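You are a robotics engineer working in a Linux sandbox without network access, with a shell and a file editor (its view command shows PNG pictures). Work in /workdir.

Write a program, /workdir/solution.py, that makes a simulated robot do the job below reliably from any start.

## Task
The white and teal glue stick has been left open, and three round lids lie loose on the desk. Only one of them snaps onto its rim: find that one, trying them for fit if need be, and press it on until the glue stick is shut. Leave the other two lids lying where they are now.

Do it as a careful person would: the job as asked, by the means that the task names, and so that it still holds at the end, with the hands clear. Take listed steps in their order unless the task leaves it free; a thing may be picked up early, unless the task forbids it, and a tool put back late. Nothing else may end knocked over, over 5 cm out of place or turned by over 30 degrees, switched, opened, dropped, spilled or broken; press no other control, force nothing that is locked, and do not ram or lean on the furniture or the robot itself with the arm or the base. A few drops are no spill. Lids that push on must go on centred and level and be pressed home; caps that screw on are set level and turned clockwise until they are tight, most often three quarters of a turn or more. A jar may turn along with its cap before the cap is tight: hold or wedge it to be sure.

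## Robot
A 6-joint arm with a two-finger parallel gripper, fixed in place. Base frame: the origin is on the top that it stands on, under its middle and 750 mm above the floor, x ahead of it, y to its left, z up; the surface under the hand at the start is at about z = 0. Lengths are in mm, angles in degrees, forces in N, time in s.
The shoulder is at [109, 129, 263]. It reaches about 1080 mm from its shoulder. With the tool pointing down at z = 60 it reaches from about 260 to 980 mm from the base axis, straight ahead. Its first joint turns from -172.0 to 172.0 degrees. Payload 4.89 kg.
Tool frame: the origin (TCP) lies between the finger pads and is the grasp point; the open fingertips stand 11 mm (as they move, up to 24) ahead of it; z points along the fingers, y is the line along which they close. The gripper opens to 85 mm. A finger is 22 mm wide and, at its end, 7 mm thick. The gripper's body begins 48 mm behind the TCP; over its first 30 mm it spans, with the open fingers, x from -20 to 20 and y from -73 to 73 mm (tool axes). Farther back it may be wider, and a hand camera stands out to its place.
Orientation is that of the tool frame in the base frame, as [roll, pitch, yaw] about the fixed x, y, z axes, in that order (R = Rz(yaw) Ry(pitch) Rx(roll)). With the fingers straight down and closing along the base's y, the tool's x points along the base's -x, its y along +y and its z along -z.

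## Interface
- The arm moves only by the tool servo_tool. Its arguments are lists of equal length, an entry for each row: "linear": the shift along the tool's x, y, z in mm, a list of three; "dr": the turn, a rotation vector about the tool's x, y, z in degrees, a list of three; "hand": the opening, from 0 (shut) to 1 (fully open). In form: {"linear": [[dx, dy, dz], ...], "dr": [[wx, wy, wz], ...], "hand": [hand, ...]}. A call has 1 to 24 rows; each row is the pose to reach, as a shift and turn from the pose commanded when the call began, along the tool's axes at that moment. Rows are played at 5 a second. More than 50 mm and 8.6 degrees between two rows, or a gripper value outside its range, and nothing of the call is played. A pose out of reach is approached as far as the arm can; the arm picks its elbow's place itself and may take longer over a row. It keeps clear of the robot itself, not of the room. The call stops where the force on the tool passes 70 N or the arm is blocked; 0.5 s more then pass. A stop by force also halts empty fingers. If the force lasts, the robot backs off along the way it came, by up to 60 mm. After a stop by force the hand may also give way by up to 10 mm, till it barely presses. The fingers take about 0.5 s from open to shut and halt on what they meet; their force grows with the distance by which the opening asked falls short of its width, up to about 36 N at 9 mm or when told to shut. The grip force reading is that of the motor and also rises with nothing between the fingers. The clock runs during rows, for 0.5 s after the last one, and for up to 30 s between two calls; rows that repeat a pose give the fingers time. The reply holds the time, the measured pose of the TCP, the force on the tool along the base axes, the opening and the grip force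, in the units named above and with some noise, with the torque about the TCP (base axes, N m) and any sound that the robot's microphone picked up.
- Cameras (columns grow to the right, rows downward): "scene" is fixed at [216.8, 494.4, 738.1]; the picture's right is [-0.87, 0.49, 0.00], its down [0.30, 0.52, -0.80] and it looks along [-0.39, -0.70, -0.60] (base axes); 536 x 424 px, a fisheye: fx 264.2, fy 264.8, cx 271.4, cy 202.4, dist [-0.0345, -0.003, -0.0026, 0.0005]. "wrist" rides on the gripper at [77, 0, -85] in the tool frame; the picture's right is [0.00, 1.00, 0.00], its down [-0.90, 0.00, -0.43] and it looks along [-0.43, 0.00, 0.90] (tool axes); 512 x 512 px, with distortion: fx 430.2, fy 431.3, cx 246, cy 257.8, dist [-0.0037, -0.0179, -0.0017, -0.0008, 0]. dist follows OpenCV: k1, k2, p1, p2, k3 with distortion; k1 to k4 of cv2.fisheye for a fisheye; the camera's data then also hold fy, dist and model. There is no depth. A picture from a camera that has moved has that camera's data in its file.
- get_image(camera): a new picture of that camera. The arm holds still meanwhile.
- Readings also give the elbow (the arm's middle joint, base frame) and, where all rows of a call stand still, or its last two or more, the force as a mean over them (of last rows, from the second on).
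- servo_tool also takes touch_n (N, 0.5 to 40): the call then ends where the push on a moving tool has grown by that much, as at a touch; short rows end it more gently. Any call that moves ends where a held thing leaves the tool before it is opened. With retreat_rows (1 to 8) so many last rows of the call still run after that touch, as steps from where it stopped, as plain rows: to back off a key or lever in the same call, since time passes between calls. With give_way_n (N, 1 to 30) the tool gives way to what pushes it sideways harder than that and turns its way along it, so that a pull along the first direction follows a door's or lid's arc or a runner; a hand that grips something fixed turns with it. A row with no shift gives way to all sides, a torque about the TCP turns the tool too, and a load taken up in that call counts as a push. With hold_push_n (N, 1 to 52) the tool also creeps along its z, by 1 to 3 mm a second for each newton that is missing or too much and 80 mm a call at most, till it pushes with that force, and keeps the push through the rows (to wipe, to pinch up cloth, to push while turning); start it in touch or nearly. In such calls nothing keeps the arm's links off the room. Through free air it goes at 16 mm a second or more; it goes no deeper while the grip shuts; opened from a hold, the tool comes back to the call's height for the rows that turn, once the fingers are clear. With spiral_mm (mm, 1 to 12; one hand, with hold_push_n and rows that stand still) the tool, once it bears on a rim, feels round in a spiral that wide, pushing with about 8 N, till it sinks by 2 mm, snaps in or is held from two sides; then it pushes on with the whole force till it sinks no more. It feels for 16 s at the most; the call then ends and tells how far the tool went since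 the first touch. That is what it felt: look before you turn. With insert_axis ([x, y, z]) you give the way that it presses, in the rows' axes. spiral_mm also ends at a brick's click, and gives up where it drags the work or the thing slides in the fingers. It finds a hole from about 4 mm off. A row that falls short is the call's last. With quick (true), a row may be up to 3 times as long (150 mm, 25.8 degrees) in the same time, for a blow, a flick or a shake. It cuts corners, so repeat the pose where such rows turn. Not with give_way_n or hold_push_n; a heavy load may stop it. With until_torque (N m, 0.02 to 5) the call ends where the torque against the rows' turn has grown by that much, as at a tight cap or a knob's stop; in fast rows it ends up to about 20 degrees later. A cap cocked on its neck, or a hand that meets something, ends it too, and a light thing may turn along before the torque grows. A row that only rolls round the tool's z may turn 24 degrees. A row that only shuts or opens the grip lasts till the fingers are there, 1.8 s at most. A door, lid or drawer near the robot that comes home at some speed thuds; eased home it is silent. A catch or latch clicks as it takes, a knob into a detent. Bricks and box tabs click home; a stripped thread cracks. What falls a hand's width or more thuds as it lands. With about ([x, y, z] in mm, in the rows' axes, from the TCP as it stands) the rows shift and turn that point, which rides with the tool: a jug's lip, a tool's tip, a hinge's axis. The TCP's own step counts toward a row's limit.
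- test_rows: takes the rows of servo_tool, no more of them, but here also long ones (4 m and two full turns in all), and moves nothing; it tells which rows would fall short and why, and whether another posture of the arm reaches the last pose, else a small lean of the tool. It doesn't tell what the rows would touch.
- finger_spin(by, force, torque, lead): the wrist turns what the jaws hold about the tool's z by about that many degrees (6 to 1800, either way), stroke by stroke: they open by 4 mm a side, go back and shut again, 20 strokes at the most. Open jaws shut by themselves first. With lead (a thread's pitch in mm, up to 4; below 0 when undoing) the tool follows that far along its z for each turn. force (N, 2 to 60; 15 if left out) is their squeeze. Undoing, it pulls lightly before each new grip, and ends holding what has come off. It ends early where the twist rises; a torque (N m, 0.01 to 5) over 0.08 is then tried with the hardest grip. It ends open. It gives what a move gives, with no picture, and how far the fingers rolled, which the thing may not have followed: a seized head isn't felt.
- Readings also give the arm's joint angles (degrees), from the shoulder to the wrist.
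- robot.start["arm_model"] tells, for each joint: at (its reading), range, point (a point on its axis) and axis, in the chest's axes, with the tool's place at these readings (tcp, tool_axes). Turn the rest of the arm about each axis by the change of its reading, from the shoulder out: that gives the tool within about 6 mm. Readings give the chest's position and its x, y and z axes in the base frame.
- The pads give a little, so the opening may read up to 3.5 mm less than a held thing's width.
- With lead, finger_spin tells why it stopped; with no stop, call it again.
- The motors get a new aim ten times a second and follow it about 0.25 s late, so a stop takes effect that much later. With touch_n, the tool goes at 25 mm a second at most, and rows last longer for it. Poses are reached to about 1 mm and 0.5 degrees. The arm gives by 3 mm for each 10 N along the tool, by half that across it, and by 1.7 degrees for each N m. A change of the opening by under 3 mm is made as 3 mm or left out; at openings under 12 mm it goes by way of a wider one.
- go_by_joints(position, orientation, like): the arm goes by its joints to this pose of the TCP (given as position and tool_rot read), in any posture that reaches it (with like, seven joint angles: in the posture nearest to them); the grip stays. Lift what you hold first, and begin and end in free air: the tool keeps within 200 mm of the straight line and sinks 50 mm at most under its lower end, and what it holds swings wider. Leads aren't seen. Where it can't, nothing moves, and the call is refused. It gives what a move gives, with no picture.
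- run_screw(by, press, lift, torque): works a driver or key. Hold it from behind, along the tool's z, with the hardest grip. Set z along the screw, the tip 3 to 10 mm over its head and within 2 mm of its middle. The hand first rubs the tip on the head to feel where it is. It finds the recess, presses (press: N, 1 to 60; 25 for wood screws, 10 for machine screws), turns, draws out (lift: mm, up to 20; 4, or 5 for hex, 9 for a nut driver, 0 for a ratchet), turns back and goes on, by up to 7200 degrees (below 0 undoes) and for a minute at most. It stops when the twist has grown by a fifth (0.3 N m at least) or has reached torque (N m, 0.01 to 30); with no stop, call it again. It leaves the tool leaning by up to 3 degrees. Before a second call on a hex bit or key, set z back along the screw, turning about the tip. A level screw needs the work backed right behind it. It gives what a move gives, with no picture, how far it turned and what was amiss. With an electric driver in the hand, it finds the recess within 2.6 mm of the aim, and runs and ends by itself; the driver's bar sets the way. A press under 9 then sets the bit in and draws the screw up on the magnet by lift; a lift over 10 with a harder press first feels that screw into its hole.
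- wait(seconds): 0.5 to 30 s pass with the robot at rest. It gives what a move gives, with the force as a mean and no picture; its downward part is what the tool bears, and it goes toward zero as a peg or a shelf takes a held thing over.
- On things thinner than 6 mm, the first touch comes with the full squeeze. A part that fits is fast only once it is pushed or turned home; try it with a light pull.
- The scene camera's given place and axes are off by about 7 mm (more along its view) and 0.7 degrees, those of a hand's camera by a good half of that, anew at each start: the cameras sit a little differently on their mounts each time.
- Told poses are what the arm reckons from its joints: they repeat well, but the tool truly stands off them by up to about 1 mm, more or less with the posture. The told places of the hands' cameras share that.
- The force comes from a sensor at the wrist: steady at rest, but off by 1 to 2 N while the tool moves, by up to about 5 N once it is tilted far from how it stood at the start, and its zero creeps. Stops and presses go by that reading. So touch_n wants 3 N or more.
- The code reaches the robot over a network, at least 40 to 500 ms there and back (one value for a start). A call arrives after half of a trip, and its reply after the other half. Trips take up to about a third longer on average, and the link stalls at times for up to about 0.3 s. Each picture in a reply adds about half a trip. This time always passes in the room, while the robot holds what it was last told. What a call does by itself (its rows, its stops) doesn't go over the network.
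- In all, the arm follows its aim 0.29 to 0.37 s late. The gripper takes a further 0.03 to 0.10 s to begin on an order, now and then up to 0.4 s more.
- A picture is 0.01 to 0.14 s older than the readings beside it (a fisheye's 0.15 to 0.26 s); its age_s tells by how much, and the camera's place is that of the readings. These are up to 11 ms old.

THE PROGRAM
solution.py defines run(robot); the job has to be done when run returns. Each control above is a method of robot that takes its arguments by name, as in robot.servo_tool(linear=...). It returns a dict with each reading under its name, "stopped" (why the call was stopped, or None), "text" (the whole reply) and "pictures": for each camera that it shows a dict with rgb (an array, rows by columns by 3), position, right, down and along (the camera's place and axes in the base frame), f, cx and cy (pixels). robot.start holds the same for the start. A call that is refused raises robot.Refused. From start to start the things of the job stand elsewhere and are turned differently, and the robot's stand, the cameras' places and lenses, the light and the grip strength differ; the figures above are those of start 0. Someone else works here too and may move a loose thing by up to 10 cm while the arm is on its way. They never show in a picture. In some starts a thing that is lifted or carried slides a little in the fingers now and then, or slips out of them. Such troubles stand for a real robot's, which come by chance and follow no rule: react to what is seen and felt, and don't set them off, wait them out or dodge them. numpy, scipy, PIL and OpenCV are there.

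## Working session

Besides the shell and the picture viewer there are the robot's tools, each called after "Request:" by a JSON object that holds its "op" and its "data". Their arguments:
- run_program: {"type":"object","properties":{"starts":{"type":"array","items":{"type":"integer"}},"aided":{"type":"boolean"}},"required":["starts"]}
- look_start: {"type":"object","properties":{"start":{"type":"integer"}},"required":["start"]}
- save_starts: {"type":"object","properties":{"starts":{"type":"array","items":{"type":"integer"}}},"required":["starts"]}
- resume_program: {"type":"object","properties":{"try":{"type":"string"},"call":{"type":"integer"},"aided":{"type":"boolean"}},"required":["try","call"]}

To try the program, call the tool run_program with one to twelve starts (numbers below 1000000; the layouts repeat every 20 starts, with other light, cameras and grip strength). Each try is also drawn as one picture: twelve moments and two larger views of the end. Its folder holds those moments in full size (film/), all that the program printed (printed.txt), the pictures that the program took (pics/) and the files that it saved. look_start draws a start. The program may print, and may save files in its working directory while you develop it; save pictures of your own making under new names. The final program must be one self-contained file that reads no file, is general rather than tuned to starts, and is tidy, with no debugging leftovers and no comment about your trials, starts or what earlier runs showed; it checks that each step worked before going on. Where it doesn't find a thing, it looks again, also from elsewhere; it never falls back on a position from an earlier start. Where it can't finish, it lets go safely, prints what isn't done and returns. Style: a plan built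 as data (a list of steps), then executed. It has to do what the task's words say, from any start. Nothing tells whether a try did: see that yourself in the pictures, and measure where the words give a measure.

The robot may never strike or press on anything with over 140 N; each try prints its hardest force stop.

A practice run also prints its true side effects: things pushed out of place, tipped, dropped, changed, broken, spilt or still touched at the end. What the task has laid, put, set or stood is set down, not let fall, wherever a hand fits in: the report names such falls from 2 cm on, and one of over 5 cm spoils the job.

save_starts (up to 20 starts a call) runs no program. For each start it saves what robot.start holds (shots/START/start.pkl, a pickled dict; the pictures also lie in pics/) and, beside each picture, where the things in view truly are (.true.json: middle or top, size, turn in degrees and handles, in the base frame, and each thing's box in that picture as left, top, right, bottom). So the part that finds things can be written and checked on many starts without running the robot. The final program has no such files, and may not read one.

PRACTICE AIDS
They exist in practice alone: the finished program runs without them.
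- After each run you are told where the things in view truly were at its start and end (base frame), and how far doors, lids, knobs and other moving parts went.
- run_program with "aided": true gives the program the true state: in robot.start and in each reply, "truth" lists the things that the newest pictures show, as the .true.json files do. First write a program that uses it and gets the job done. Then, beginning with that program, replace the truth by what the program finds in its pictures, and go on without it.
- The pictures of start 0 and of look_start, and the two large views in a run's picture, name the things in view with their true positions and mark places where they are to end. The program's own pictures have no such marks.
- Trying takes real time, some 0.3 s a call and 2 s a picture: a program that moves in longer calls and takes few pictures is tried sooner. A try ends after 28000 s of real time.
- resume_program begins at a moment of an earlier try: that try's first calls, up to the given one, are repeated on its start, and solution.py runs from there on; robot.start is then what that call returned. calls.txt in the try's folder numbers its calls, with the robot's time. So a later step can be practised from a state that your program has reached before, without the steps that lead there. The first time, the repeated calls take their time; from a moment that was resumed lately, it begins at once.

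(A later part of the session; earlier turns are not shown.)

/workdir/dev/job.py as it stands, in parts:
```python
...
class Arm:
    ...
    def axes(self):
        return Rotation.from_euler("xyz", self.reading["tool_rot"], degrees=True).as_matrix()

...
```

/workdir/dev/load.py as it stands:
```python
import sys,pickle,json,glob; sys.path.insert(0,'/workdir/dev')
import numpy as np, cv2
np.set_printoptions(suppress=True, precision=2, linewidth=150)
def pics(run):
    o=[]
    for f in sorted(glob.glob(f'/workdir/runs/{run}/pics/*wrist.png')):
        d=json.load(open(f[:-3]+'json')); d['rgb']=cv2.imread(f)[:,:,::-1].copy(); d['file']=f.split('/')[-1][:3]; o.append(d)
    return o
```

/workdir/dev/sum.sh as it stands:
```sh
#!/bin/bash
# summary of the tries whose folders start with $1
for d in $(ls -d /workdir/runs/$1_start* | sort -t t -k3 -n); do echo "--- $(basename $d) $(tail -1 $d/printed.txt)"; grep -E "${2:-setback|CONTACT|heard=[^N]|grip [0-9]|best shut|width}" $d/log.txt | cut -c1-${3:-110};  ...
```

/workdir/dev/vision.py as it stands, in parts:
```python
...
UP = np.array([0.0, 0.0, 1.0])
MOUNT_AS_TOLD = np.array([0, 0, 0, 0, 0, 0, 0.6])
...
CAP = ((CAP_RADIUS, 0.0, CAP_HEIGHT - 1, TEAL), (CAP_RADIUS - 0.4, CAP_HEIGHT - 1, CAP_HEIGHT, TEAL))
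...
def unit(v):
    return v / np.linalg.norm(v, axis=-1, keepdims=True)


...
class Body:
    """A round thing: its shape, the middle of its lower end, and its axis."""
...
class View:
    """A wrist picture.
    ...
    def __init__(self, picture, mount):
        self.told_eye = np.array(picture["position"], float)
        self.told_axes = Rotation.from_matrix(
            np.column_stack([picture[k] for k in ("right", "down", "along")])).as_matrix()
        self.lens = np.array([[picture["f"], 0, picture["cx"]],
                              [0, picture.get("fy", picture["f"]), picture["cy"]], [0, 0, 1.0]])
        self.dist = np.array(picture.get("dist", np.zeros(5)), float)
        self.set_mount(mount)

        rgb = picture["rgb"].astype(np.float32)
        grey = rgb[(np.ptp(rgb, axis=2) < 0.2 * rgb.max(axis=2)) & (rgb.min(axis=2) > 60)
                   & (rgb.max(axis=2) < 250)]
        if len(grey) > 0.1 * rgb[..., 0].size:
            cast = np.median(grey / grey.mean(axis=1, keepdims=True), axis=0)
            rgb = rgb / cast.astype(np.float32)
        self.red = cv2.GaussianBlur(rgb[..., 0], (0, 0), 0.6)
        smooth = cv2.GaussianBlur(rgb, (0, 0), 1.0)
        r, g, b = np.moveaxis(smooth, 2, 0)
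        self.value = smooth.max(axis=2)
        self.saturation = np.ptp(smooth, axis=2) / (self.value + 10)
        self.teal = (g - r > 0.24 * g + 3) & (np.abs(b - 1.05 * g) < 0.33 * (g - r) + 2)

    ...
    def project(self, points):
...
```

Request:
{"op": "run_program", "data": {"starts": [5,7,11,12,13,14], "aided": true}}

```text
start 5: the program ran to its end; ended at 52 s after 34 calls; force stops 0; side effects: none; picture: runs/011_start5/film.png
truly, at the start (base frame, mm): glue stick middle [376.0, 110.0, 41.0], turned -97.0 degrees; ticket booth sticker middle [581.0, 333.0, 6.0], turned 0.0 degrees; long piece of twine middle [530.0, 328.0, 5.0]; scrapbook page middle [470.0, 346.0, 2.0], turned -5.0 degrees; heart sticker middle [450.0, 303.0, 2.0], turned 0.0 degrees; short piece of twine middle [413.0, 291.0, 3.0]; lid middle [620.0, 60.0, 8.0], turned 0.0 degrees; glue stick cap middle [520.0, 10.0, 18.0], turned 0.0 degrees; self-adhesive button middle [785.0, 320.0, 3.0], turned 0.0 degrees; self-adhesive button middle [835.0, 325.0, 3.0], turned 25.0 degrees; card middle [830.0, 410.0, 0.0], turned 4.0 degrees; self-adhesive button middle [885.0, 315.0, 3.0], turned 50.0 degrees; fairground print paper scrap middle [550.0, 578.0, 0.0], its own corners [[493.0, 548.0, 0.0], [612.0, 563.0, 0.0], [607.0, 608.0, 0.0], [488.0, 593.0, 0.0]], 100% lying open; word print paper scrap middle [605.0, 590.0, 1.0], its own corners [[567.0, 591.0, 1.0], [631.0, 562.0, 0.0], [643.0, 589.0, 0.0], [579.0, 618.0, 1.0]], 100% lying open
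truly, at the end (base frame, mm): glue stick middle [376.0, 110.0, 41.0], turned -97.0 degrees; glue stick cap middle [376.0, 110.0, 80.0], turned 18.0 degrees; lid middle [270.0, 40.0, 8.0], turned 0.0 degrees; self-adhesive button middle [425.0, 271.0, 4.0], turned 20.0 degrees; short piece of twine middle [413.0, 291.0, 3.0]; heart sticker middle [450.0, 303.0, 2.0], turned 0.0 degrees; lid middle [620.0, 60.0, 8.0], turned 0.0 degrees; film strip paper middle [160.0, 243.0, 0.0], its own corners [[152.0, 216.0, 0.0], [184.0, 227.0, 0.0], [169.0, 270.0, 0.0], [136.0, 260.0, 0.0]], 100% lying open; long piece of twine middle [530.0, 328.0, 5.0]; scrapbook page middle [470.0, 346.0, 2.0], turned -5.0 degrees; brown tape roll middle [214.0, 337.0, 3.0], turned 0.0 degrees; ticket booth sticker middle [581.0, 333.0, 6.0], turned 0.0 degrees; backing card middle [98.0, 269.0, 2.0], its own corners [[27.0, 222.0, 1.0], [154.0, 208.0, 1.0], [170.0, 314.0, 3.0], [39.0, 331.0, 4.0]], 100% lying open; thin tape roll middle [193.0, 417.0, 3.0], turned 0.0 degrees; scalloped paper offcut middle [191.0, 480.0, 3.0], its own corners [[147.0, 428.0, 9.0], [245.0, 507.0, 3.0], [236.0, 520.0, 0.0], [141.0, 466.0, 2.0]], 100% lying open
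done True

start 7: the program ran to its end; ended at 54 s after 34 calls; force stops 0; side effects: none; picture: runs/011_start7/film.png
truly, at the start (base frame, mm): glue stick middle [475.0, 99.0, 41.0], turned 33.0 degrees; star sticker middle [450.0, 453.0, 3.0], turned 0.0 degrees; heart sticker middle [500.0, 303.0, 2.0], turned 0.0 degrees; scrapbook page middle [520.0, 346.0, 2.0], turned -5.0 degrees; long piece of twine middle [580.0, 328.0, 5.0]; short piece of twine middle [463.0, 291.0, 3.0]; checked paper scrap middle [470.0, 562.0, 0.0], its own corners [[425.0, 551.0, 0.0], [509.0, 538.0, 0.0], [515.0, 573.0, 0.0], [431.0, 586.0, 0.0]], 100% lying open; self-adhesive button middle [475.0, 271.0, 4.0], turned 20.0 degrees; ticket booth sticker middle [631.0, 333.0, 6.0], turned 0.0 degrees; fairground print paper scrap middle [600.0, 578.0, 0.0], its own corners [[543.0, 548.0, 0.0], [662.0, 563.0, 0.0], [657.0, 608.0, 0.0], [538.0, 593.0, 0.0]], 100% lying open; small plain button middle [476.0, 641.0, 10.0], turned 90.0 degrees; dotted paper scrap middle [375.0, 600.0, 0.0], its own corners [[331.0, 568.0, 0.0], [428.0, 593.0, 0.0], [419.0, 632.0, 0.0], [322.0, 607.0, 0.0]], 100% lying open; small plain button middle [456.0, 649.0, 10.0], turned 60.0 degrees; button dish middle [470.0, 655.0, 12.0], turned 0.0 degrees; small plain button middle [484.0, 661.0, 10.0], turned 0.0 degrees; wide white paper strip middle [259.0, 476.0, 4.0], its own corners [[227.0, 456.0, 6.0], [239.0, 445.0, 8.0], [281.0, 505.0, 1.0], [227.0, 456.0, 6.0]], 100% lying open
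truly, at the end (base frame, mm): glue stick middle [476.0, 98.0, 41.0], turned 33.0 degrees; glue stick cap middle [476.0, 98.0, 80.0], turned 12.0 degrees; self-adhesive button middle [475.0, 271.0, 4.0], turned 20.0 degrees; heart sticker middle [500.0, 303.0, 2.0], turned 0.0 degrees; lid middle [320.0, -94.0, 8.0], turned 0.0 degrees; long piece of twine middle [580.0, 328.0, 5.0]; lid middle [670.0, -74.0, 8.0], turned 0.0 degrees; scrapbook page middle [520.0, 346.0, 2.0], turned -5.0 degrees; ticket booth sticker middle [631.0, 333.0, 6.0], turned 0.0 degrees; film strip paper middle [210.0, 243.0, 0.0], its own corners [[202.0, 216.0, 0.0], [234.0, 227.0, 0.0], [219.0, 270.0, 0.0], [186.0, 260.0, 0.0]], 100% lying open; brown tape roll middle [264.0, 337.0, 3.0], turned 0.0 degrees; paper camera middle [188.0, 243.0, 2.0], its own corners [[166.0, 225.0, 2.0], [192.0, 214.0, 2.0], [210.0, 261.0, 2.0], [185.0, 272.0, 3.0]], 100% lying open; black paper offcut middle [164.0, 216.0, 0.0], its own corners [[157.0, 175.0, 0.0], [199.0, 208.0, 0.0], [175.0, 254.0, 0.0], [123.0, 226.0, 0.0]], 100% lying open; round paper tag middle [171.0, 277.0, 3.0], its own corners [[152.0, 257.0, 2.0], [192.0, 257.0, 3.0], [190.0, 297.0, 4.0], [149.0, 297.0, 3.0]], 100% lying open; paper label middle [142.0, 219.0, 2.0], its own corners [[128.0, 219.0, 2.0], [155.0, 214.0, 2.0], [157.0, 219.0, 2.0], [129.0, 224.0, 2.0]], 100% lying open; paper word strip middle [136.0, 210.0, 1.0], its own corners [[122.0, 208.0, 1.0], [150.0, 207.0, 1.0], [151.0, 212.0, 1.0], [122.0, 213.0, 1.0]], 100% lying open
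done True

start 11: the program ran to its end; ended at 47 s after 34 calls; force stops 0; side effects: none; picture: runs/011_start11/film.png
truly, at the start (base frame, mm): glue stick middle [393.0, -79.0, 41.0], turned 9.0 degrees; self-adhesive button middle [475.0, 271.0, 4.0], turned 20.0 degrees; short piece of twine middle [463.0, 291.0, 3.0]; heart sticker middle [500.0, 303.0, 2.0], turned 0.0 degrees; long piece of twine middle [580.0, 328.0, 5.0]; scrapbook page middle [520.0, 346.0, 2.0], turned -5.0 degrees; ticket booth sticker middle [631.0, 333.0, 6.0], turned 0.0 degrees; glue stick cap middle [570.0, 10.0, 18.0], turned 0.0 degrees; lid middle [670.0, 85.0, 8.0], turned 0.0 degrees; lid middle [320.0, 65.0, 8.0], turned 0.0 degrees; star sticker middle [450.0, 453.0, 3.0], turned 0.0 degrees; brown tape roll middle [264.0, 337.0, 3.0], turned 0.0 degrees; film strip paper middle [210.0, 243.0, 0.0], its own corners [[202.0, 216.0, 0.0], [234.0, 227.0, 0.0], [219.0, 270.0, 0.0], [186.0, 260.0, 0.0]], 100% lying open
truly, at the end (base frame, mm): glue stick middle [394.0, -79.0, 41.0], turned 9.0 degrees; glue stick cap middle [394.0, -79.0, 80.0], turned -14.0 degrees; lid middle [320.0, 65.0, 8.0], turned 0.0 degrees; lid middle [670.0, 85.0, 8.0], turned 0.0 degrees; self-adhesive button middle [475.0, 271.0, 4.0], turned 20.0 degrees; film strip paper middle [210.0, 243.0, 0.0], its own corners [[202.0, 216.0, 0.0], [234.0, 227.0, 0.0], [219.0, 270.0, 0.0], [186.0, 260.0, 0.0]], 100% lying open; black paper offcut middle [164.0, 216.0, 0.0], its own corners [[157.0, 175.0, 0.0], [199.0, 208.0, 0.0], [175.0, 254.0, 0.0], [123.0, 226.0, 0.0]], 100% lying open; short piece of twine middle [463.0, 291.0, 3.0]; paper camera middle [188.0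, 243.0, 2.0], its own corners [[166.0, 225.0, 2.0], [192.0, 214.0, 2.0], [210.0, 261.0, 2.0], [185.0, 272.0, 3.0]], 100% lying open; heart sticker middle [500.0, 303.0, 2.0], turned 0.0 degrees; seat ticket middle [139.0, 242.0, 2.0], its own corners [[117.0, 230.0, 2.0], [164.0, 235.0, 2.0], [161.0, 252.0, 2.0], [114.0, 251.0, 2.0]], 100% lying open; white tape roll middle [132.0, 244.0, 7.0], turned 0.0 degrees; starry paper card middle [124.0, 238.0, 1.0], its own corners [[89.0, 217.0, 1.0], [164.0, 212.0, 1.0], [159.0, 260.0, 2.0], [84.0, 262.0, 2.0]], 100% lying open; paper ticket middle [131.0, 245.0, 2.0], its own corners [[123.0, 226.0, 2.0], [153.0, 245.0, 2.0], [140.0, 264.0, 3.0], [110.0, 244.0, 2.0]], 100% lying open
done True

start 12: the program ran to its end; ended at 48 s after 30 calls; force stops 0; side effects: none; picture: runs/011_start12/film.png
truly, at the start (base frame, mm): glue stick middle [371.0, 111.0, 41.0], turned -168.0 degrees
truly, at the end (base frame, mm): glue stick middle [371.0, 111.0, 41.0], turned -168.0 degrees; glue stick cap middle [371.0, 111.0, 80.0], turned 20.0 degrees; lid middle [511.0, 30.0, 8.0], turned 0.0 degrees; self-adhesive button middle [475.0, 271.0, 4.0], turned 20.0 degrees; short piece of twine middle [463.0, 291.0, 3.0]; film strip paper middle [210.0, 243.0, 0.0], its own corners [[202.0, 216.0, 0.0], [234.0, 227.0, 0.0], [219.0, 270.0, 0.0], [186.0, 260.0, 0.0]], 100% lying open; paper camera middle [188.0, 243.0, 2.0], its own corners [[166.0, 225.0, 2.0], [192.0, 214.0, 2.0], [210.0, 261.0, 2.0], [185.0, 272.0, 3.0]], 100% lying open; lid middle [161.0, 10.0, 8.0], turned 0.0 degrees; black paper offcut middle [164.0, 216.0, 0.0], its own corners [[157.0, 175.0, 0.0], [199.0, 208.0, 0.0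], [175.0, 254.0, 0.0], [123.0, 226.0, 0.0]], 100% lying open; brown tape roll middle [264.0, 337.0, 3.0], turned 0.0 degrees; round paper tag middle [171.0, 277.0, 3.0], its own corners [[152.0, 257.0, 2.0], [192.0, 257.0, 3.0], [190.0, 297.0, 4.0], [149.0, 297.0, 3.0]], 100% lying open; seat ticket middle [139.0, 242.0, 2.0], its own corners [[117.0, 230.0, 2.0], [164.0, 235.0, 2.0], [161.0, 252.0, 2.0], [114.0, 251.0, 2.0]], 100% lying open; white tape roll middle [132.0, 244.0, 7.0], turned 0.0 degrees; backing card middle [148.0, 269.0, 2.0], its own corners [[77.0, 222.0, 1.0], [204.0, 208.0, 1.0], [220.0, 314.0, 3.0], [89.0, 331.0, 4.0]], 100% lying open; paper ticket middle [131.0, 245.0, 2.0], its own corners [[123.0, 226.0, 2.0], [153.0, 245.0, 2.0], [140.0, 264.0, 3.0], [110.0, 244.0, 2.0]], 100% lying open; starry paper card middle [124.0, 238.0, 1.0], its own corners [[89.0, 217.0, 1.0], [164.0, 212.0, 1.0], [159.0, 260.0, 2.0], [84.0, 262.0, 2.0]], 100% lying open
done True

start 13: the program ran to its end; ended at 55 s after 31 calls; force stops 0; side effects: none; picture: runs/011_start13/film.png
truly, at the start (base frame, mm): glue stick middle [393.0, -19.0, 41.0], turned 174.0 degrees; self-adhesive button middle [475.0, 271.0, 4.0], turned 20.0 degrees; short piece of twine middle [463.0, 291.0, 3.0]; glue stick cap middle [570.0, 10.0, 18.0], turned 0.0 degrees; heart sticker middle [500.0, 303.0, 2.0], turned 0.0 degrees; lid middle [320.0, 59.0, 8.0], turned 0.0 degrees; lid middle [670.0, 79.0, 8.0], turned 0.0 degrees; long piece of twine middle [580.0, 328.0, 5.0]; scrapbook page middle [520.0, 346.0, 2.0], turned -5.0 degrees; ticket booth sticker middle [631.0, 333.0, 6.0], turned 0.0 degrees; star sticker middle [450.0, 453.0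, 3.0], turned 0.0 degrees
truly, at the end (base frame, mm): glue stick middle [392.0, -19.0, 41.0], turned 174.0 degrees; glue stick cap middle [392.0, -19.0, 80.0], turned -4.0 degrees; lid middle [320.0, 59.0, 8.0], turned 0.0 degrees; lid middle [670.0, 79.0, 8.0], turned 0.0 degrees; self-adhesive button middle [475.0, 271.0, 4.0], turned 20.0 degrees; short piece of twine middle [463.0, 291.0, 3.0]; heart sticker middle [500.0, 303.0, 2.0], turned 0.0 degrees; long piece of twine middle [580.0, 328.0, 5.0]; scrapbook page middle [520.0, 346.0, 2.0], turned -5.0 degrees
done True

start 14: the program ran to its end; ended at 57 s after 34 calls; force stops 0; side effects: none; picture: runs/011_start14/film.png
truly, at the start (base frame, mm): lid middle [670.0, 132.0, 8.0], turned 0.0 degrees; glue stick cap middle [570.0, 10.0, 18.0], turned 0.0 degrees; self-adhesive button middle [475.0, 271.0, 4.0], turned 20.0 degrees; long piece of twine middle [580.0, 328.0, 5.0]; ticket booth sticker middle [631.0, 333.0, 6.0], turned 0.0 degrees; heart sticker middle [500.0, 303.0, 2.0], turned 0.0 degrees; scrapbook page middle [520.0, 346.0, 2.0], turned -5.0 degrees; short piece of twine middle [463.0, 291.0, 3.0]; self-adhesive button middle [835.0, 320.0, 3.0], turned 0.0 degrees
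truly, at the end (base frame, mm): glue stick middle [366.0, -9.0, 41.0], turned 176.0 degrees; glue stick cap middle [366.0, -9.0, 80.0], turned -2.0 degrees; lid middle [320.0, 112.0, 8.0], turned 0.0 degrees; self-adhesive button middle [475.0, 271.0, 4.0], turned 20.0 degrees; short piece of twine middle [463.0, 291.0, 3.0]; lid middle [670.0, 132.0, 8.0], turned 0.0 degrees; heart sticker middle [500.0, 303.0, 2.0], turned 0.0 degrees; long piece of twine middle [580.0, 328.0, 5.0]; scrapbook page middle [520.0, 346.0, 2.0], turned -5.0 degrees
done True
```

```bash
cd /workdir; dev/sum.sh 011 "setback|CONTACT|heard=[^N]|grip [0-9]|best shut|width|held|pressed" 130 | head -120
```

```text
--- 011_start5 done True
grip 24.4 30.9 [519.2  10.4  28.1]
held [-0.85  0.48 28.71] [ 0.  0. -1.] 0.33 0.27
held [-0.83  0.53 28.69] [ 0.  0. -1.] 0.28 0.37
held [-0.85  0.54 28.7 ] [ 0.  0. -1.] 0.27 0.21
[29] t=44.5 heard=snap stopped=stopped in row 14: the force on the tool changed by as much as was asked; the commanded pose now li
pressed [375.9  110.22  61.59] [-0.2, -0.1, 0.1] snap True
best shut [374.81 110.15  -0.15] q0.61 s0.15
--- 011_start7 done True
grip 24.4 35.9 [572.3  10.1  28.4]
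held [ 0.71  0.17 27.92] [ 0.  0. -1.] 0.17 0.96
held [ 0.46  0.06 28.18] [ 0.  0. -1.] 0.24 0.6
held [ 0.44 -0.01 28.24] [-0.  0. -1.] 0.38 0.28
[29] t=47.1 heard=snap stopped=stopped in row 14: the force on the tool changed by as much as was asked; the commanded pose now li
pressed [477.47  98.93  62.06] [1.0, 0.0, 1.0] snap True
best shut [476.37  98.19   0.37] q0.61 s0.15
--- 011_start11 done True
grip 24.5 33.5 [570.2  11.   28.1]
held [ 0.4   1.04 28.39] [-0. -0. -1.] 0.34 0.23
held [ 0.23  1.01 28.56] [-0. -0. -1.] 0.35 0.24
held [ 0.24  0.99 28.57] [-0. -0. -1.] 0.28 0.25
[29] t=40.4 heard=snap stopped=stopped in row 14: the force on the tool changed by as much as was asked; the commanded pose now li
pressed [393.73 -78.66  61.54] [0.6, -0.3, 0.7] snap True
best shut [392.61 -78.26   0.09] q0.56 s0.19
--- 011_start12 done True
grip 24.4 25.6 [570.4  10.8  28.1]
held [ 5.12  1.65 23.26] [-0.  0. -1.] 0.09 0.77
held [-0.23  1.18 25.63] [-0.  0. -1.] 0.24 0.3
held [-0.29  1.07 22.02] [-0.  0. -1.] 0.13 0.19
[25] t=40.3 heard=snap stopped=stopped in row 11: the force on the tool changed by as much as was asked; the commanded pose now li
pressed [371.45 112.08  62.08] [-0.9, 0.1, -0.4] snap True
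best shut [370.42 111.65   0.36] q0.61 s0.17
--- 011_start13 done True
grip 24.3 23.2 [569.9  10.2  28.4]
held [-0.41 -0.25 29.12] [-0. -0. -1.] 0.39 0.25
held [-0.46 -0.22 29.16] [-0. -0. -1.] 0.35 0.26
held [-0.45 -0.2  29.15] [-0. -0. -1.] 0.28 0.35
[25] t=45.1 heard=snap stopped=stopped in row 13: the force on the tool changed by as much as was asked; the commanded pose now li
pressed [393.24 -19.43  61.45] [0.5, -0.5, 1.7] snap True
best shut [391.   -19.11   0.3 ] q0.59 s0.16
--- 011_start14 done True
grip 24.4 25.1 [570.2  10.6  28.3]
held [-0.18  0.76 27.97] [-0.  0. -1.] 0.3 0.35
held [-0.3   0.8  28.13] [-0.  0. -1.] 0.25 0.35
held [-0.28  0.79 28.13] [-0.  0. -1.] 0.25 0.32
[29] t=49.6 heard=snap stopped=stopped in row 13: the force on the tool changed by as much as was asked; the commanded pose now li
pressed [367.64  -8.61  61.56] [0.6, -1.0, 0.9] snap True
best shut [365.36  -8.42   0.39] q0.56 s0.18
```

View /workdir/runs/011_start13/film.png

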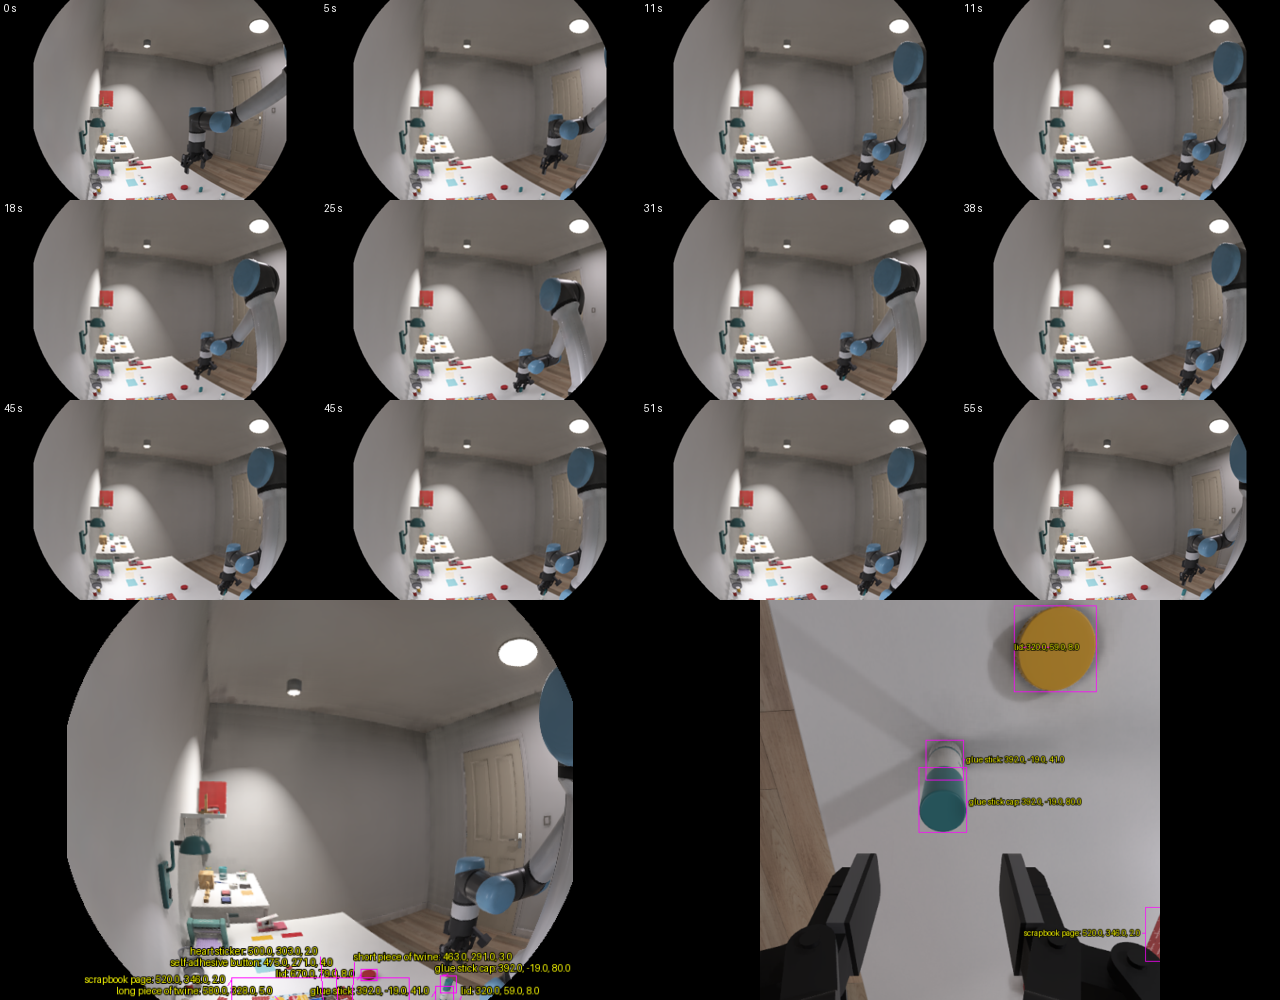

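```bash
cd /workdir; cat runs/011_start12/log.txt | cut -c1-170; ls runs/011_start12/pics | head -40; cat > dev/m.py <<'E'
import sys; sys.path.insert(0,'/workdir/dev')
from load import *
run=sys.argv[1]; sel=sys.argv[2].split(',') if len(sys.argv)>2 else None
P=[p for p in pics(run) if sel is None or p['file'] in sel]
ims=[p['rgb'].copy() for p in P]
for im,p in zip(ims,P): cv2.putText(im,p['file'],(5,25),0,0.9,(255,0,0),2)
n=3 if len(ims)<=6 else 4
while len(ims)%n: ims.append(ims[0]*0)
M=np.vstack([np.hstack(ims[i:i+n]) for i in range(0,len(ims),n)])
if M.shape[1]>1600: M=cv2.resize(M,None,fx=1600/M.shape[1],fy=1600/M.shape[1],interpolation=cv2.INTER_AREA)
cv2.imwrite('/tmp/m.png',M[:,:,::-1]); print([p['file'] for p in P])
E
python3 dev/m.py 011_start12
```

```text
== find
[2] picture [('ick', [371.0, 111.0, 41.0], 0), ('cap', [570.0, 10.0, 18.0], 0)]
best stick [365.78 117.19   4.94] q0.36 s0.21
best cap [563.09  15.44   2.74] q0.60 s0.22
== measure
[4] picture 
best stick [364.91 115.59   2.4 ] q0.47 s0.14
[6] picture 
best stick [371.22 118.22   1.15] q0.51 s0.21
[8] picture 
best stick [365.49 116.24   1.13] q0.58 s0.19
[10] picture 
best stick [364.75 110.81   1.37] q0.53 s0.23
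calibrated [-5.93  1.44  2.07 -0.25  0.16 -0.26  0.54] [370.48 112.01   0.  ] 0.18 0.29
== take
[12] picture 
best cap [569.94  11.09  -1.42] q0.32 s0.34
grip yaw 0 15
[15] picture 
best cap [570.37  11.27  -0.06] q0.36 s0.20
grip 24.4 25.6 [570.4  10.8  28.1]
[17] picture [('ick', [371.0, 111.0, 41.0], 0), ('cap', [570.0, 11.0, 18.0], 0)]
held [ 5.12  1.65 23.26] [-0.  0. -1.] 0.09 0.77
[19] picture [('ick', [371.0, 111.0, 41.0], 0), ('cap', [569.0, 11.0, 127.0], 0)]
held [-0.23  1.18 25.63] [-0.  0. -1.] 0.24 0.3
== line up
[21] picture [('ick', [371.0, 111.0, 41.0], 0), ('cap', [370.0, 110.0, 129.0], 0)]
held [-0.29  1.07 22.02] [-0.  0. -1.] 0.13 0.19
best stick [370.76 112.17  -0.29] q0.56 s0.16
offset [ -0.05   0.54 111.41]
[23] picture [('ick', [371.0, 111.0, 41.0], 0), ('cap', [370.0, 111.0, 95.0], 0)]
best stick [370.94 112.34  -0.2 ] q0.70 s0.23
offset [ 0.28  0.23 77.14]
== press
[25] t=40.3 heard=snap stopped=stopped in row 11: the force on the tool changed by as much as was asked; the commanded pose now lies on the r pos=[371.5, 111.0, 84.1] F=[
pressed [371.45 112.08  62.08] [-0.9, 0.1, -0.4] snap True
== let go
[30] picture [('ick', [371.0, 111.0, 41.0], 0), ('cap', [371.0, 111.0, 80.0], 0)]
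best shut [370.42 111.65   0.36] q0.61 s0.17
000_scene.json
000_scene.png
000_wrist.json
000_wrist.png
002_wrist.json
002_wrist.png
005_wrist.json
005_wrist.png
007_wrist.json
007_wrist.png
010_wrist.json
010_wrist.png
012_wrist.json
012_wrist.png
015_wrist.json
015_wrist.png
019_wrist.json
019_wrist.png
021_wrist.json
021_wrist.png
023_wrist.json
023_wrist.png
026_wrist.json
026_wrist.png
029_wrist.json
029_wrist.png
038_wrist.json
038_wrist.png
['000', '002', '005', '007', '010', '012', '015', '019', '021', '023', '026', '029', '038']
```

View /tmp/m.png

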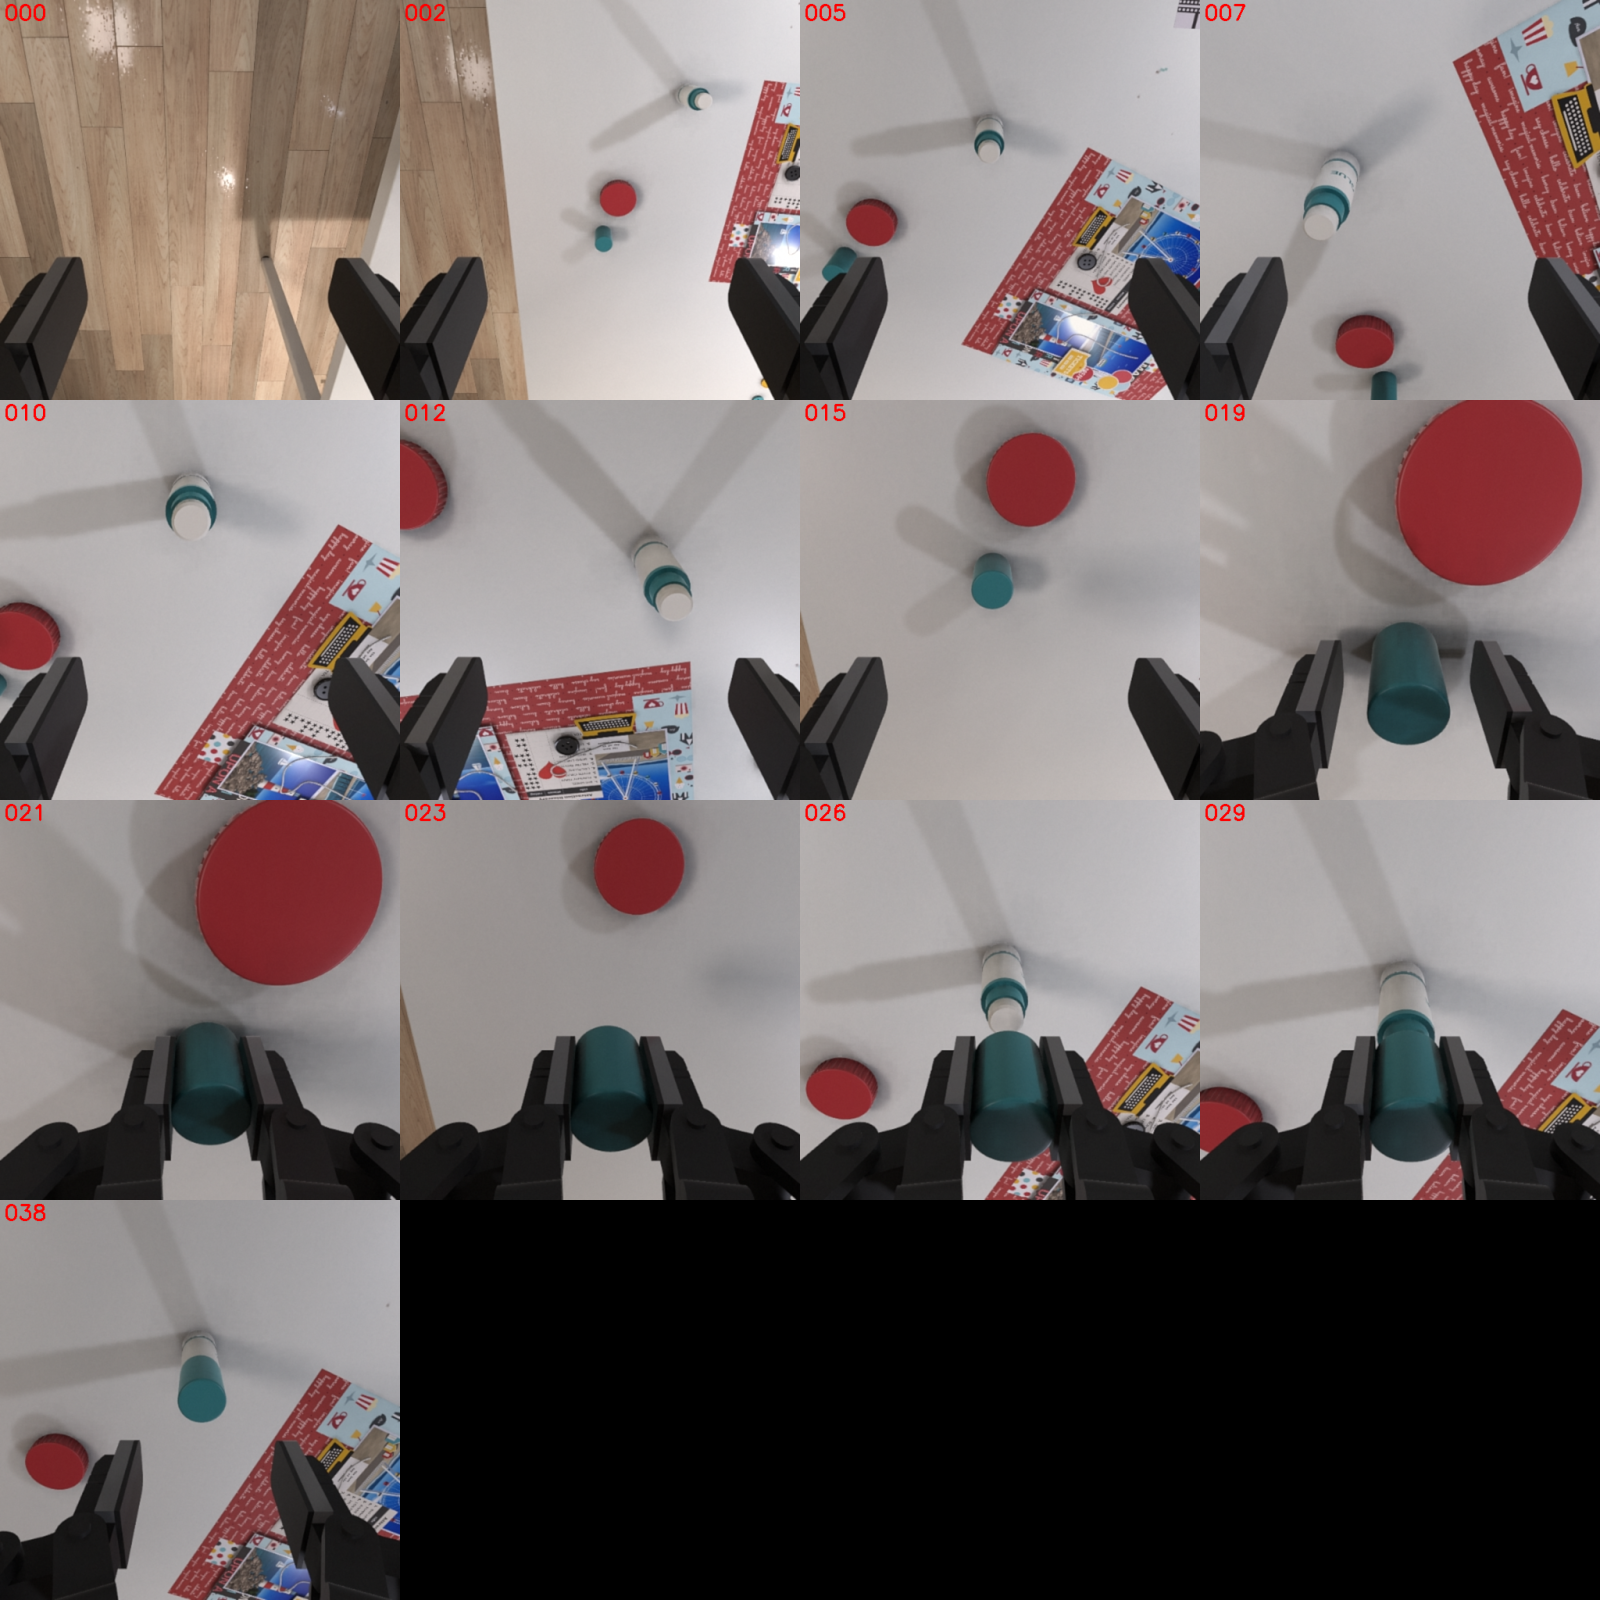

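```bash
cd /workdir; cat > dev/t5.py <<'E'
import sys; sys.path.insert(0,'/workdir/dev')
from load import *
from vision import *
import re,os
rows=[]
for run in ['011_start12','011_start7','010_start6','010_start9','010_start3','011_start5']:
    log=open(f'/workdir/runs/{run}/log.txt').read()
    P=pics(run)
    tiles=[]
    for p in P[8:11]:
        v=View(p,MOUNT_AS_TOLD)
        im=np.clip(p['rgb'].astype(float)*1.8,0,255).astype(np.uint8)
        m=im.copy(); m[v.teal]=(0,255,0)
        tiles+= [im[260:480,170:350], m[260:480,170:350]]
    rows.append(np.hstack(tiles))
M=np.vstack(rows); cv2.imwrite('/tmp/m.png',cv2.resize(M,None,fx=1.2,fy=1.2)[:,:,::-1])
E
python3 dev/t5.py
```

```text
(no output)
```

View /tmp/m.png

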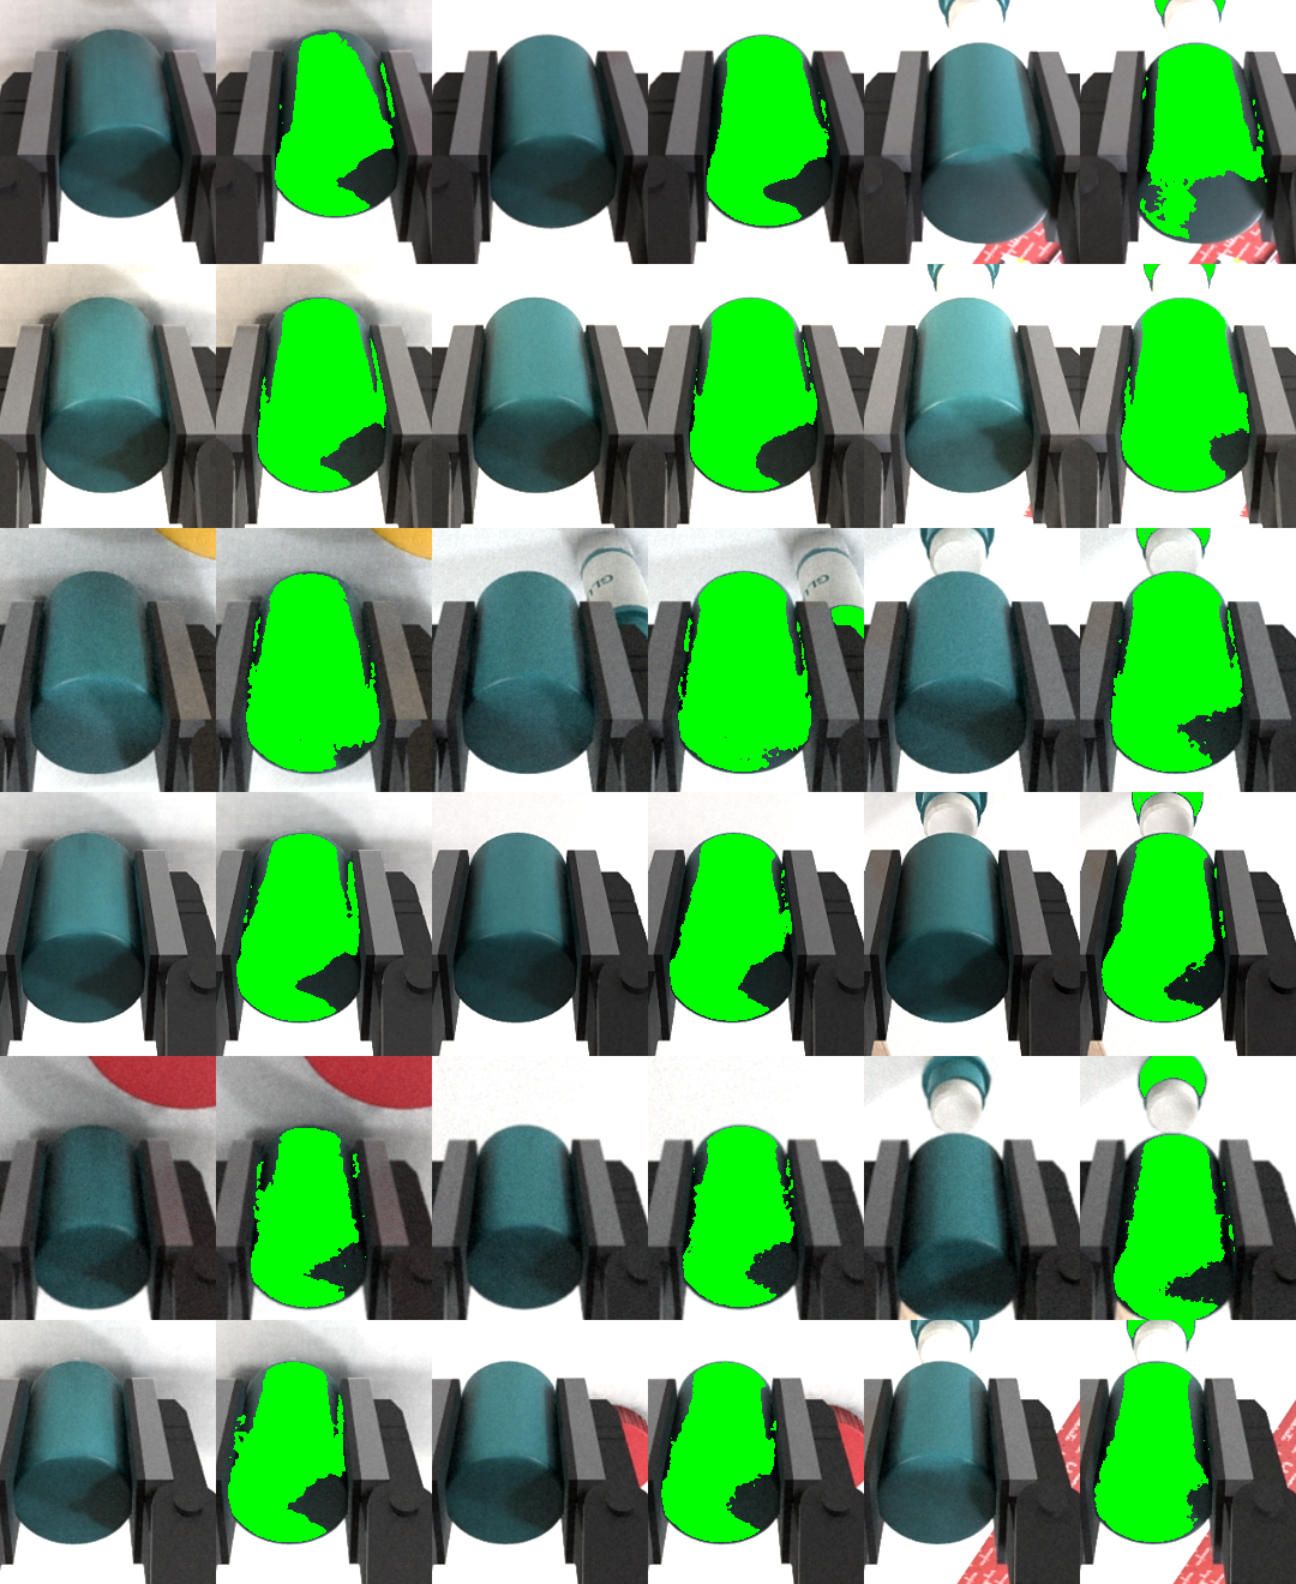

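```bash
cd /workdir; ls runs | tr '\n' ' '; cat > dev/inhand.py <<'E'
import sys; sys.path.insert(0,'/workdir/dev')
from load import *
from vision import *
import re,os
from scipy.spatial.transform import Rotation
def nums(s): return np.array([float(x) for x in re.findall(r'-?\d+\.?\d*(?:e-?\d+)?',s)])
def collect(runs):
    out=[]
    for run in runs:
        L=open(f'/workdir/runs/{run}/log.txt').read().split('\n')
        P=pics(run); k=0; mount=None; last=None
        st=pickle.load(open(f'/workdir/shots/{int(run.split("start")[1])%20}/start.pkl','rb'))
        c0=View(st['pictures']['wrist'],MOUNT_AS_TOLD)
        ax=Rotation.from_euler('xyz',st['tool_rot'],degrees=True).as_matrix()
        inc=(c0.told_axes.T@(np.array(st['position'])-c0.told_eye), c0.told_axes.T@ax)
        for l in L:
            if 'picture' in l and l.startswith('['):
                k+=1
                if "'cap'" in l: last=l
            if l.startswith('calibrated'): mount=nums(l)[:7]
            if l.startswith('best cap'): capfoot=nums(l)[:3]; capk=k
            if l.startswith('held'):
                v=View(P[k],mount)
                pos,axes=v.told_eye+v.told_axes@inc[0], v.told_axes@inc[1]
                v0=View(P[capk],mount); p0,a0=v0.told_eye+v0.told_axes@inc[0], v0.told_axes@inc[1]
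                out.append(dict(run=run,pic=P[k],view=v,mount=mount,pos=pos,axes=axes,old=nums(l),first=a0.T@(capfoot*[1,1,0]-p0),axis=a0.T@UP,truth=last))
    return out
if __name__=='__main__':
    runs=[r for r in sorted(os.listdir('/workdir/runs')) if r[:3] in('010','011')]
    D=collect(runs)
    import matplotlib; matplotlib.use('Agg'); import matplotlib.pyplot as plt
    fig,ax=plt.subplots(3,2,figsize=(14,11))
    for d in D:
        v=d['view']; held=d['old'][:3] if d['old'][6]>0.12 else d['first']
        cap=Body(CAP,d['pos']+d['axes']@held,d['axes']@d['axis'])
        e=v.eye-cap.foot; t=unit(e-(e@cap.axis)*cap.axis); s=np.cross(cap.axis,t)
        an=np.radians(np.arange(-35,36,4))[:,None]; out=np.cos(an)*t+np.sin(an)*s
        top=cap.foot+cap.axis*35.5
        for i,pts in enumerate([cap.foot+12.7*out, top+12.5*out, top-12.5*out]):
            px=v.project(pts); off=np.arange(-12,12.1,0.5)
            for j,ch in enumerate((0,1)):
                img=d['pic']['rgb'][...,ch].astype(float)
                pr=ndimage.map_coordinates(img,[px[:,1,None]+off,px[:,0,None]+0*off],order=1).mean(0)
                ax[i,j].plot(off,pr,lw=0.7)
    plt.tight_layout(); plt.savefig('/tmp/m.png',dpi=80)
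E
python3 dev/inhand.py
```

```text
002_start0 003_start0 003_start1 003_start2 004_start2 005_start2 006_start2 007_start0 008_start0 008_start16 008_start19 009_start1 010_start10 010_start3 010_start4 010_start6 010_start8 010_start9 011_start11 011_start12 011_start13 011_start14 011_start5 011_start7 Traceback (most recent call last):
  File "/workdir/dev/inhand.py", line 31, in <module>
    import matplotlib; matplotlib.use('Agg'); import matplotlib.pyplot as plt
    ^^^^^^^^^^^^^^^^^
ModuleNotFoundError: No module named 'matplotlib'
```

View /tmp/m.png

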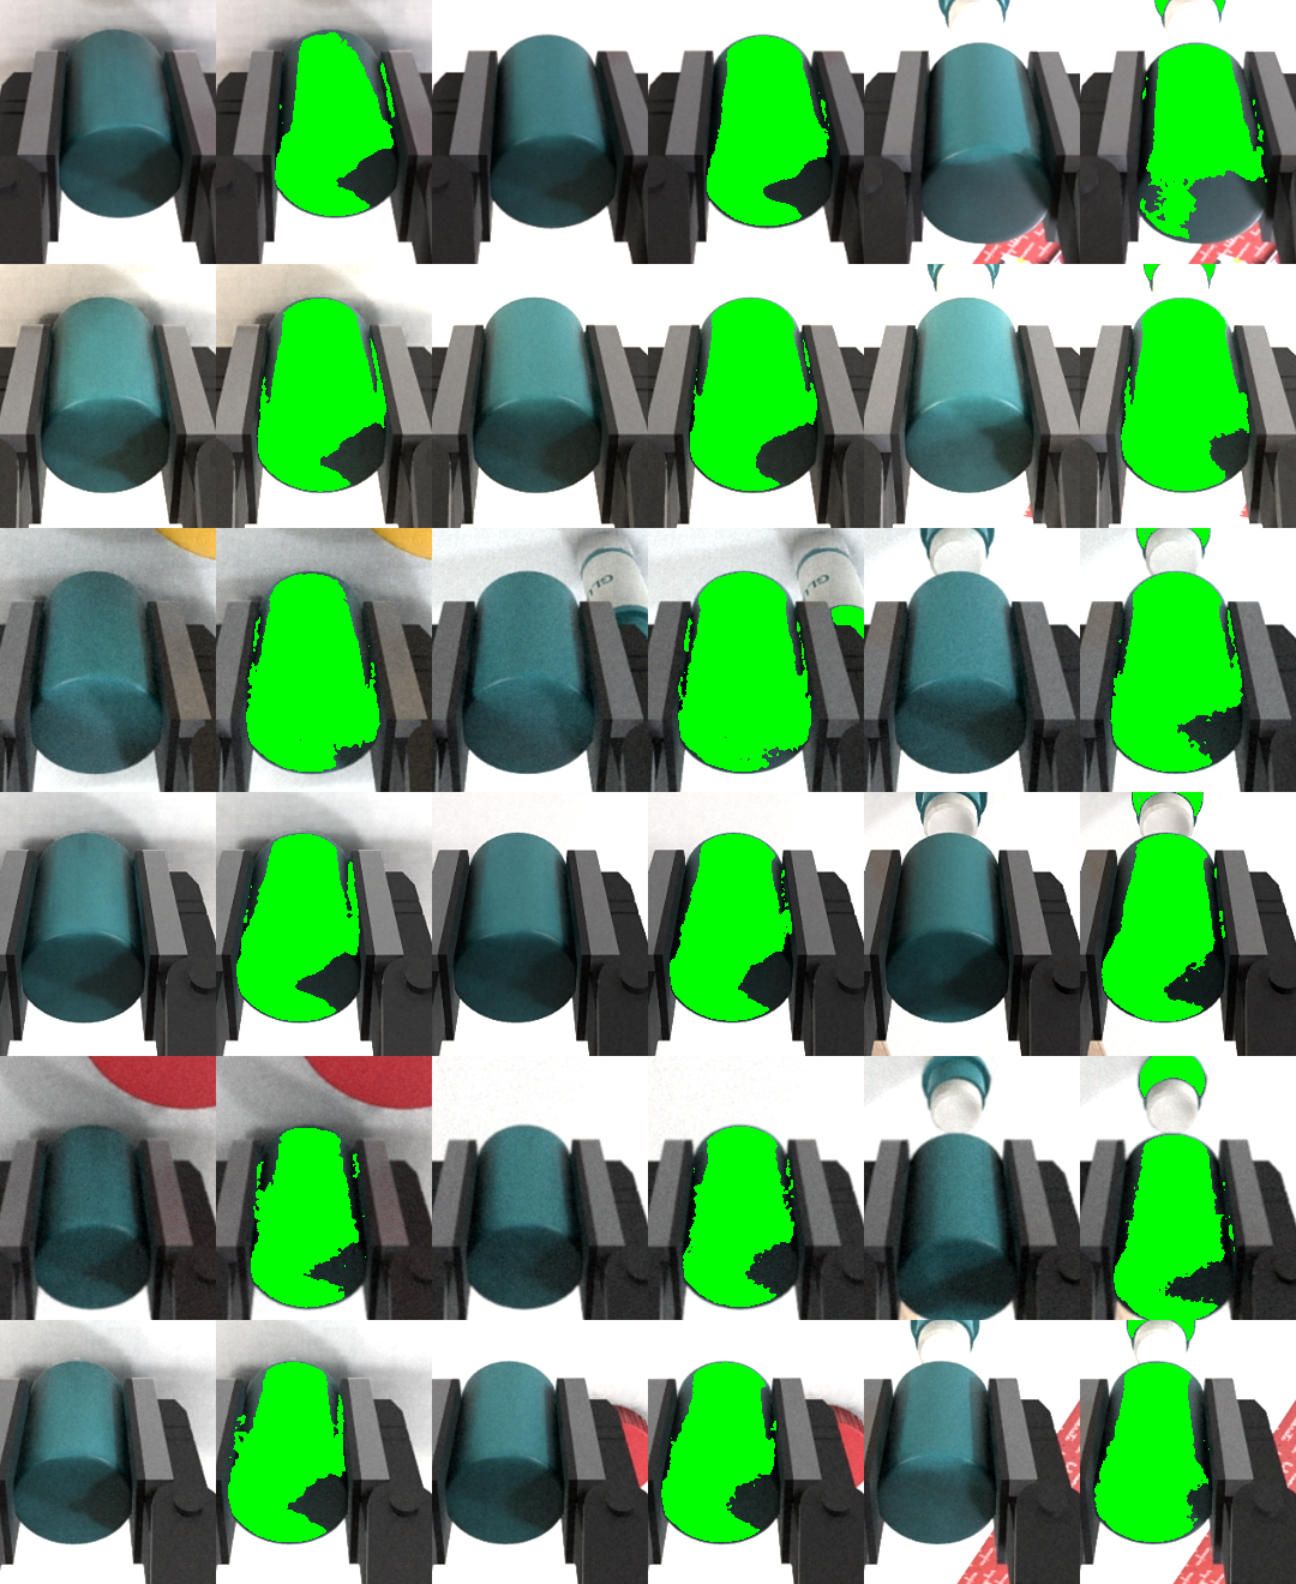

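```bash
cd /workdir; python3 - <<'E'
s=open('dev/inhand.py').read()
s=s.replace("    import matplotlib; matplotlib.use('Agg'); import matplotlib.pyplot as plt\n    fig,ax=plt.subplots(3,2,figsize=(14,11))\n","    C=np.full((780,1000,3),255,np.uint8); rng=np.random.default_rng(0)\n")
s=s.replace("                ax[i,j].plot(off,pr,lw=0.7)\n","                k=(1.2,2.2,1.2)[i]; cv2.polylines(C,[np.c_[500*j+250+20*off,260*i+255-k*pr].astype(np.int32)],False,col,1,cv2.LINE_AA); cv2.line(C,(500*j+250,0),(500*j+250,780),(0,0,0))\n")
s=s.replace("        top=cap.foot+cap.axis*35.5\n","        top=cap.foot+cap.axis*35.5; col=tuple(int(c) for c in rng.integers(0,220,3))\n")
s=s.replace("    plt.tight_layout(); plt.savefig('/tmp/m.png',dpi=80)","    cv2.imwrite('/tmp/m.png',C)")
open('dev/inhand.py','w').write(s)
E
python3 dev/inhand.py && echo ok
```

```text
ok
```

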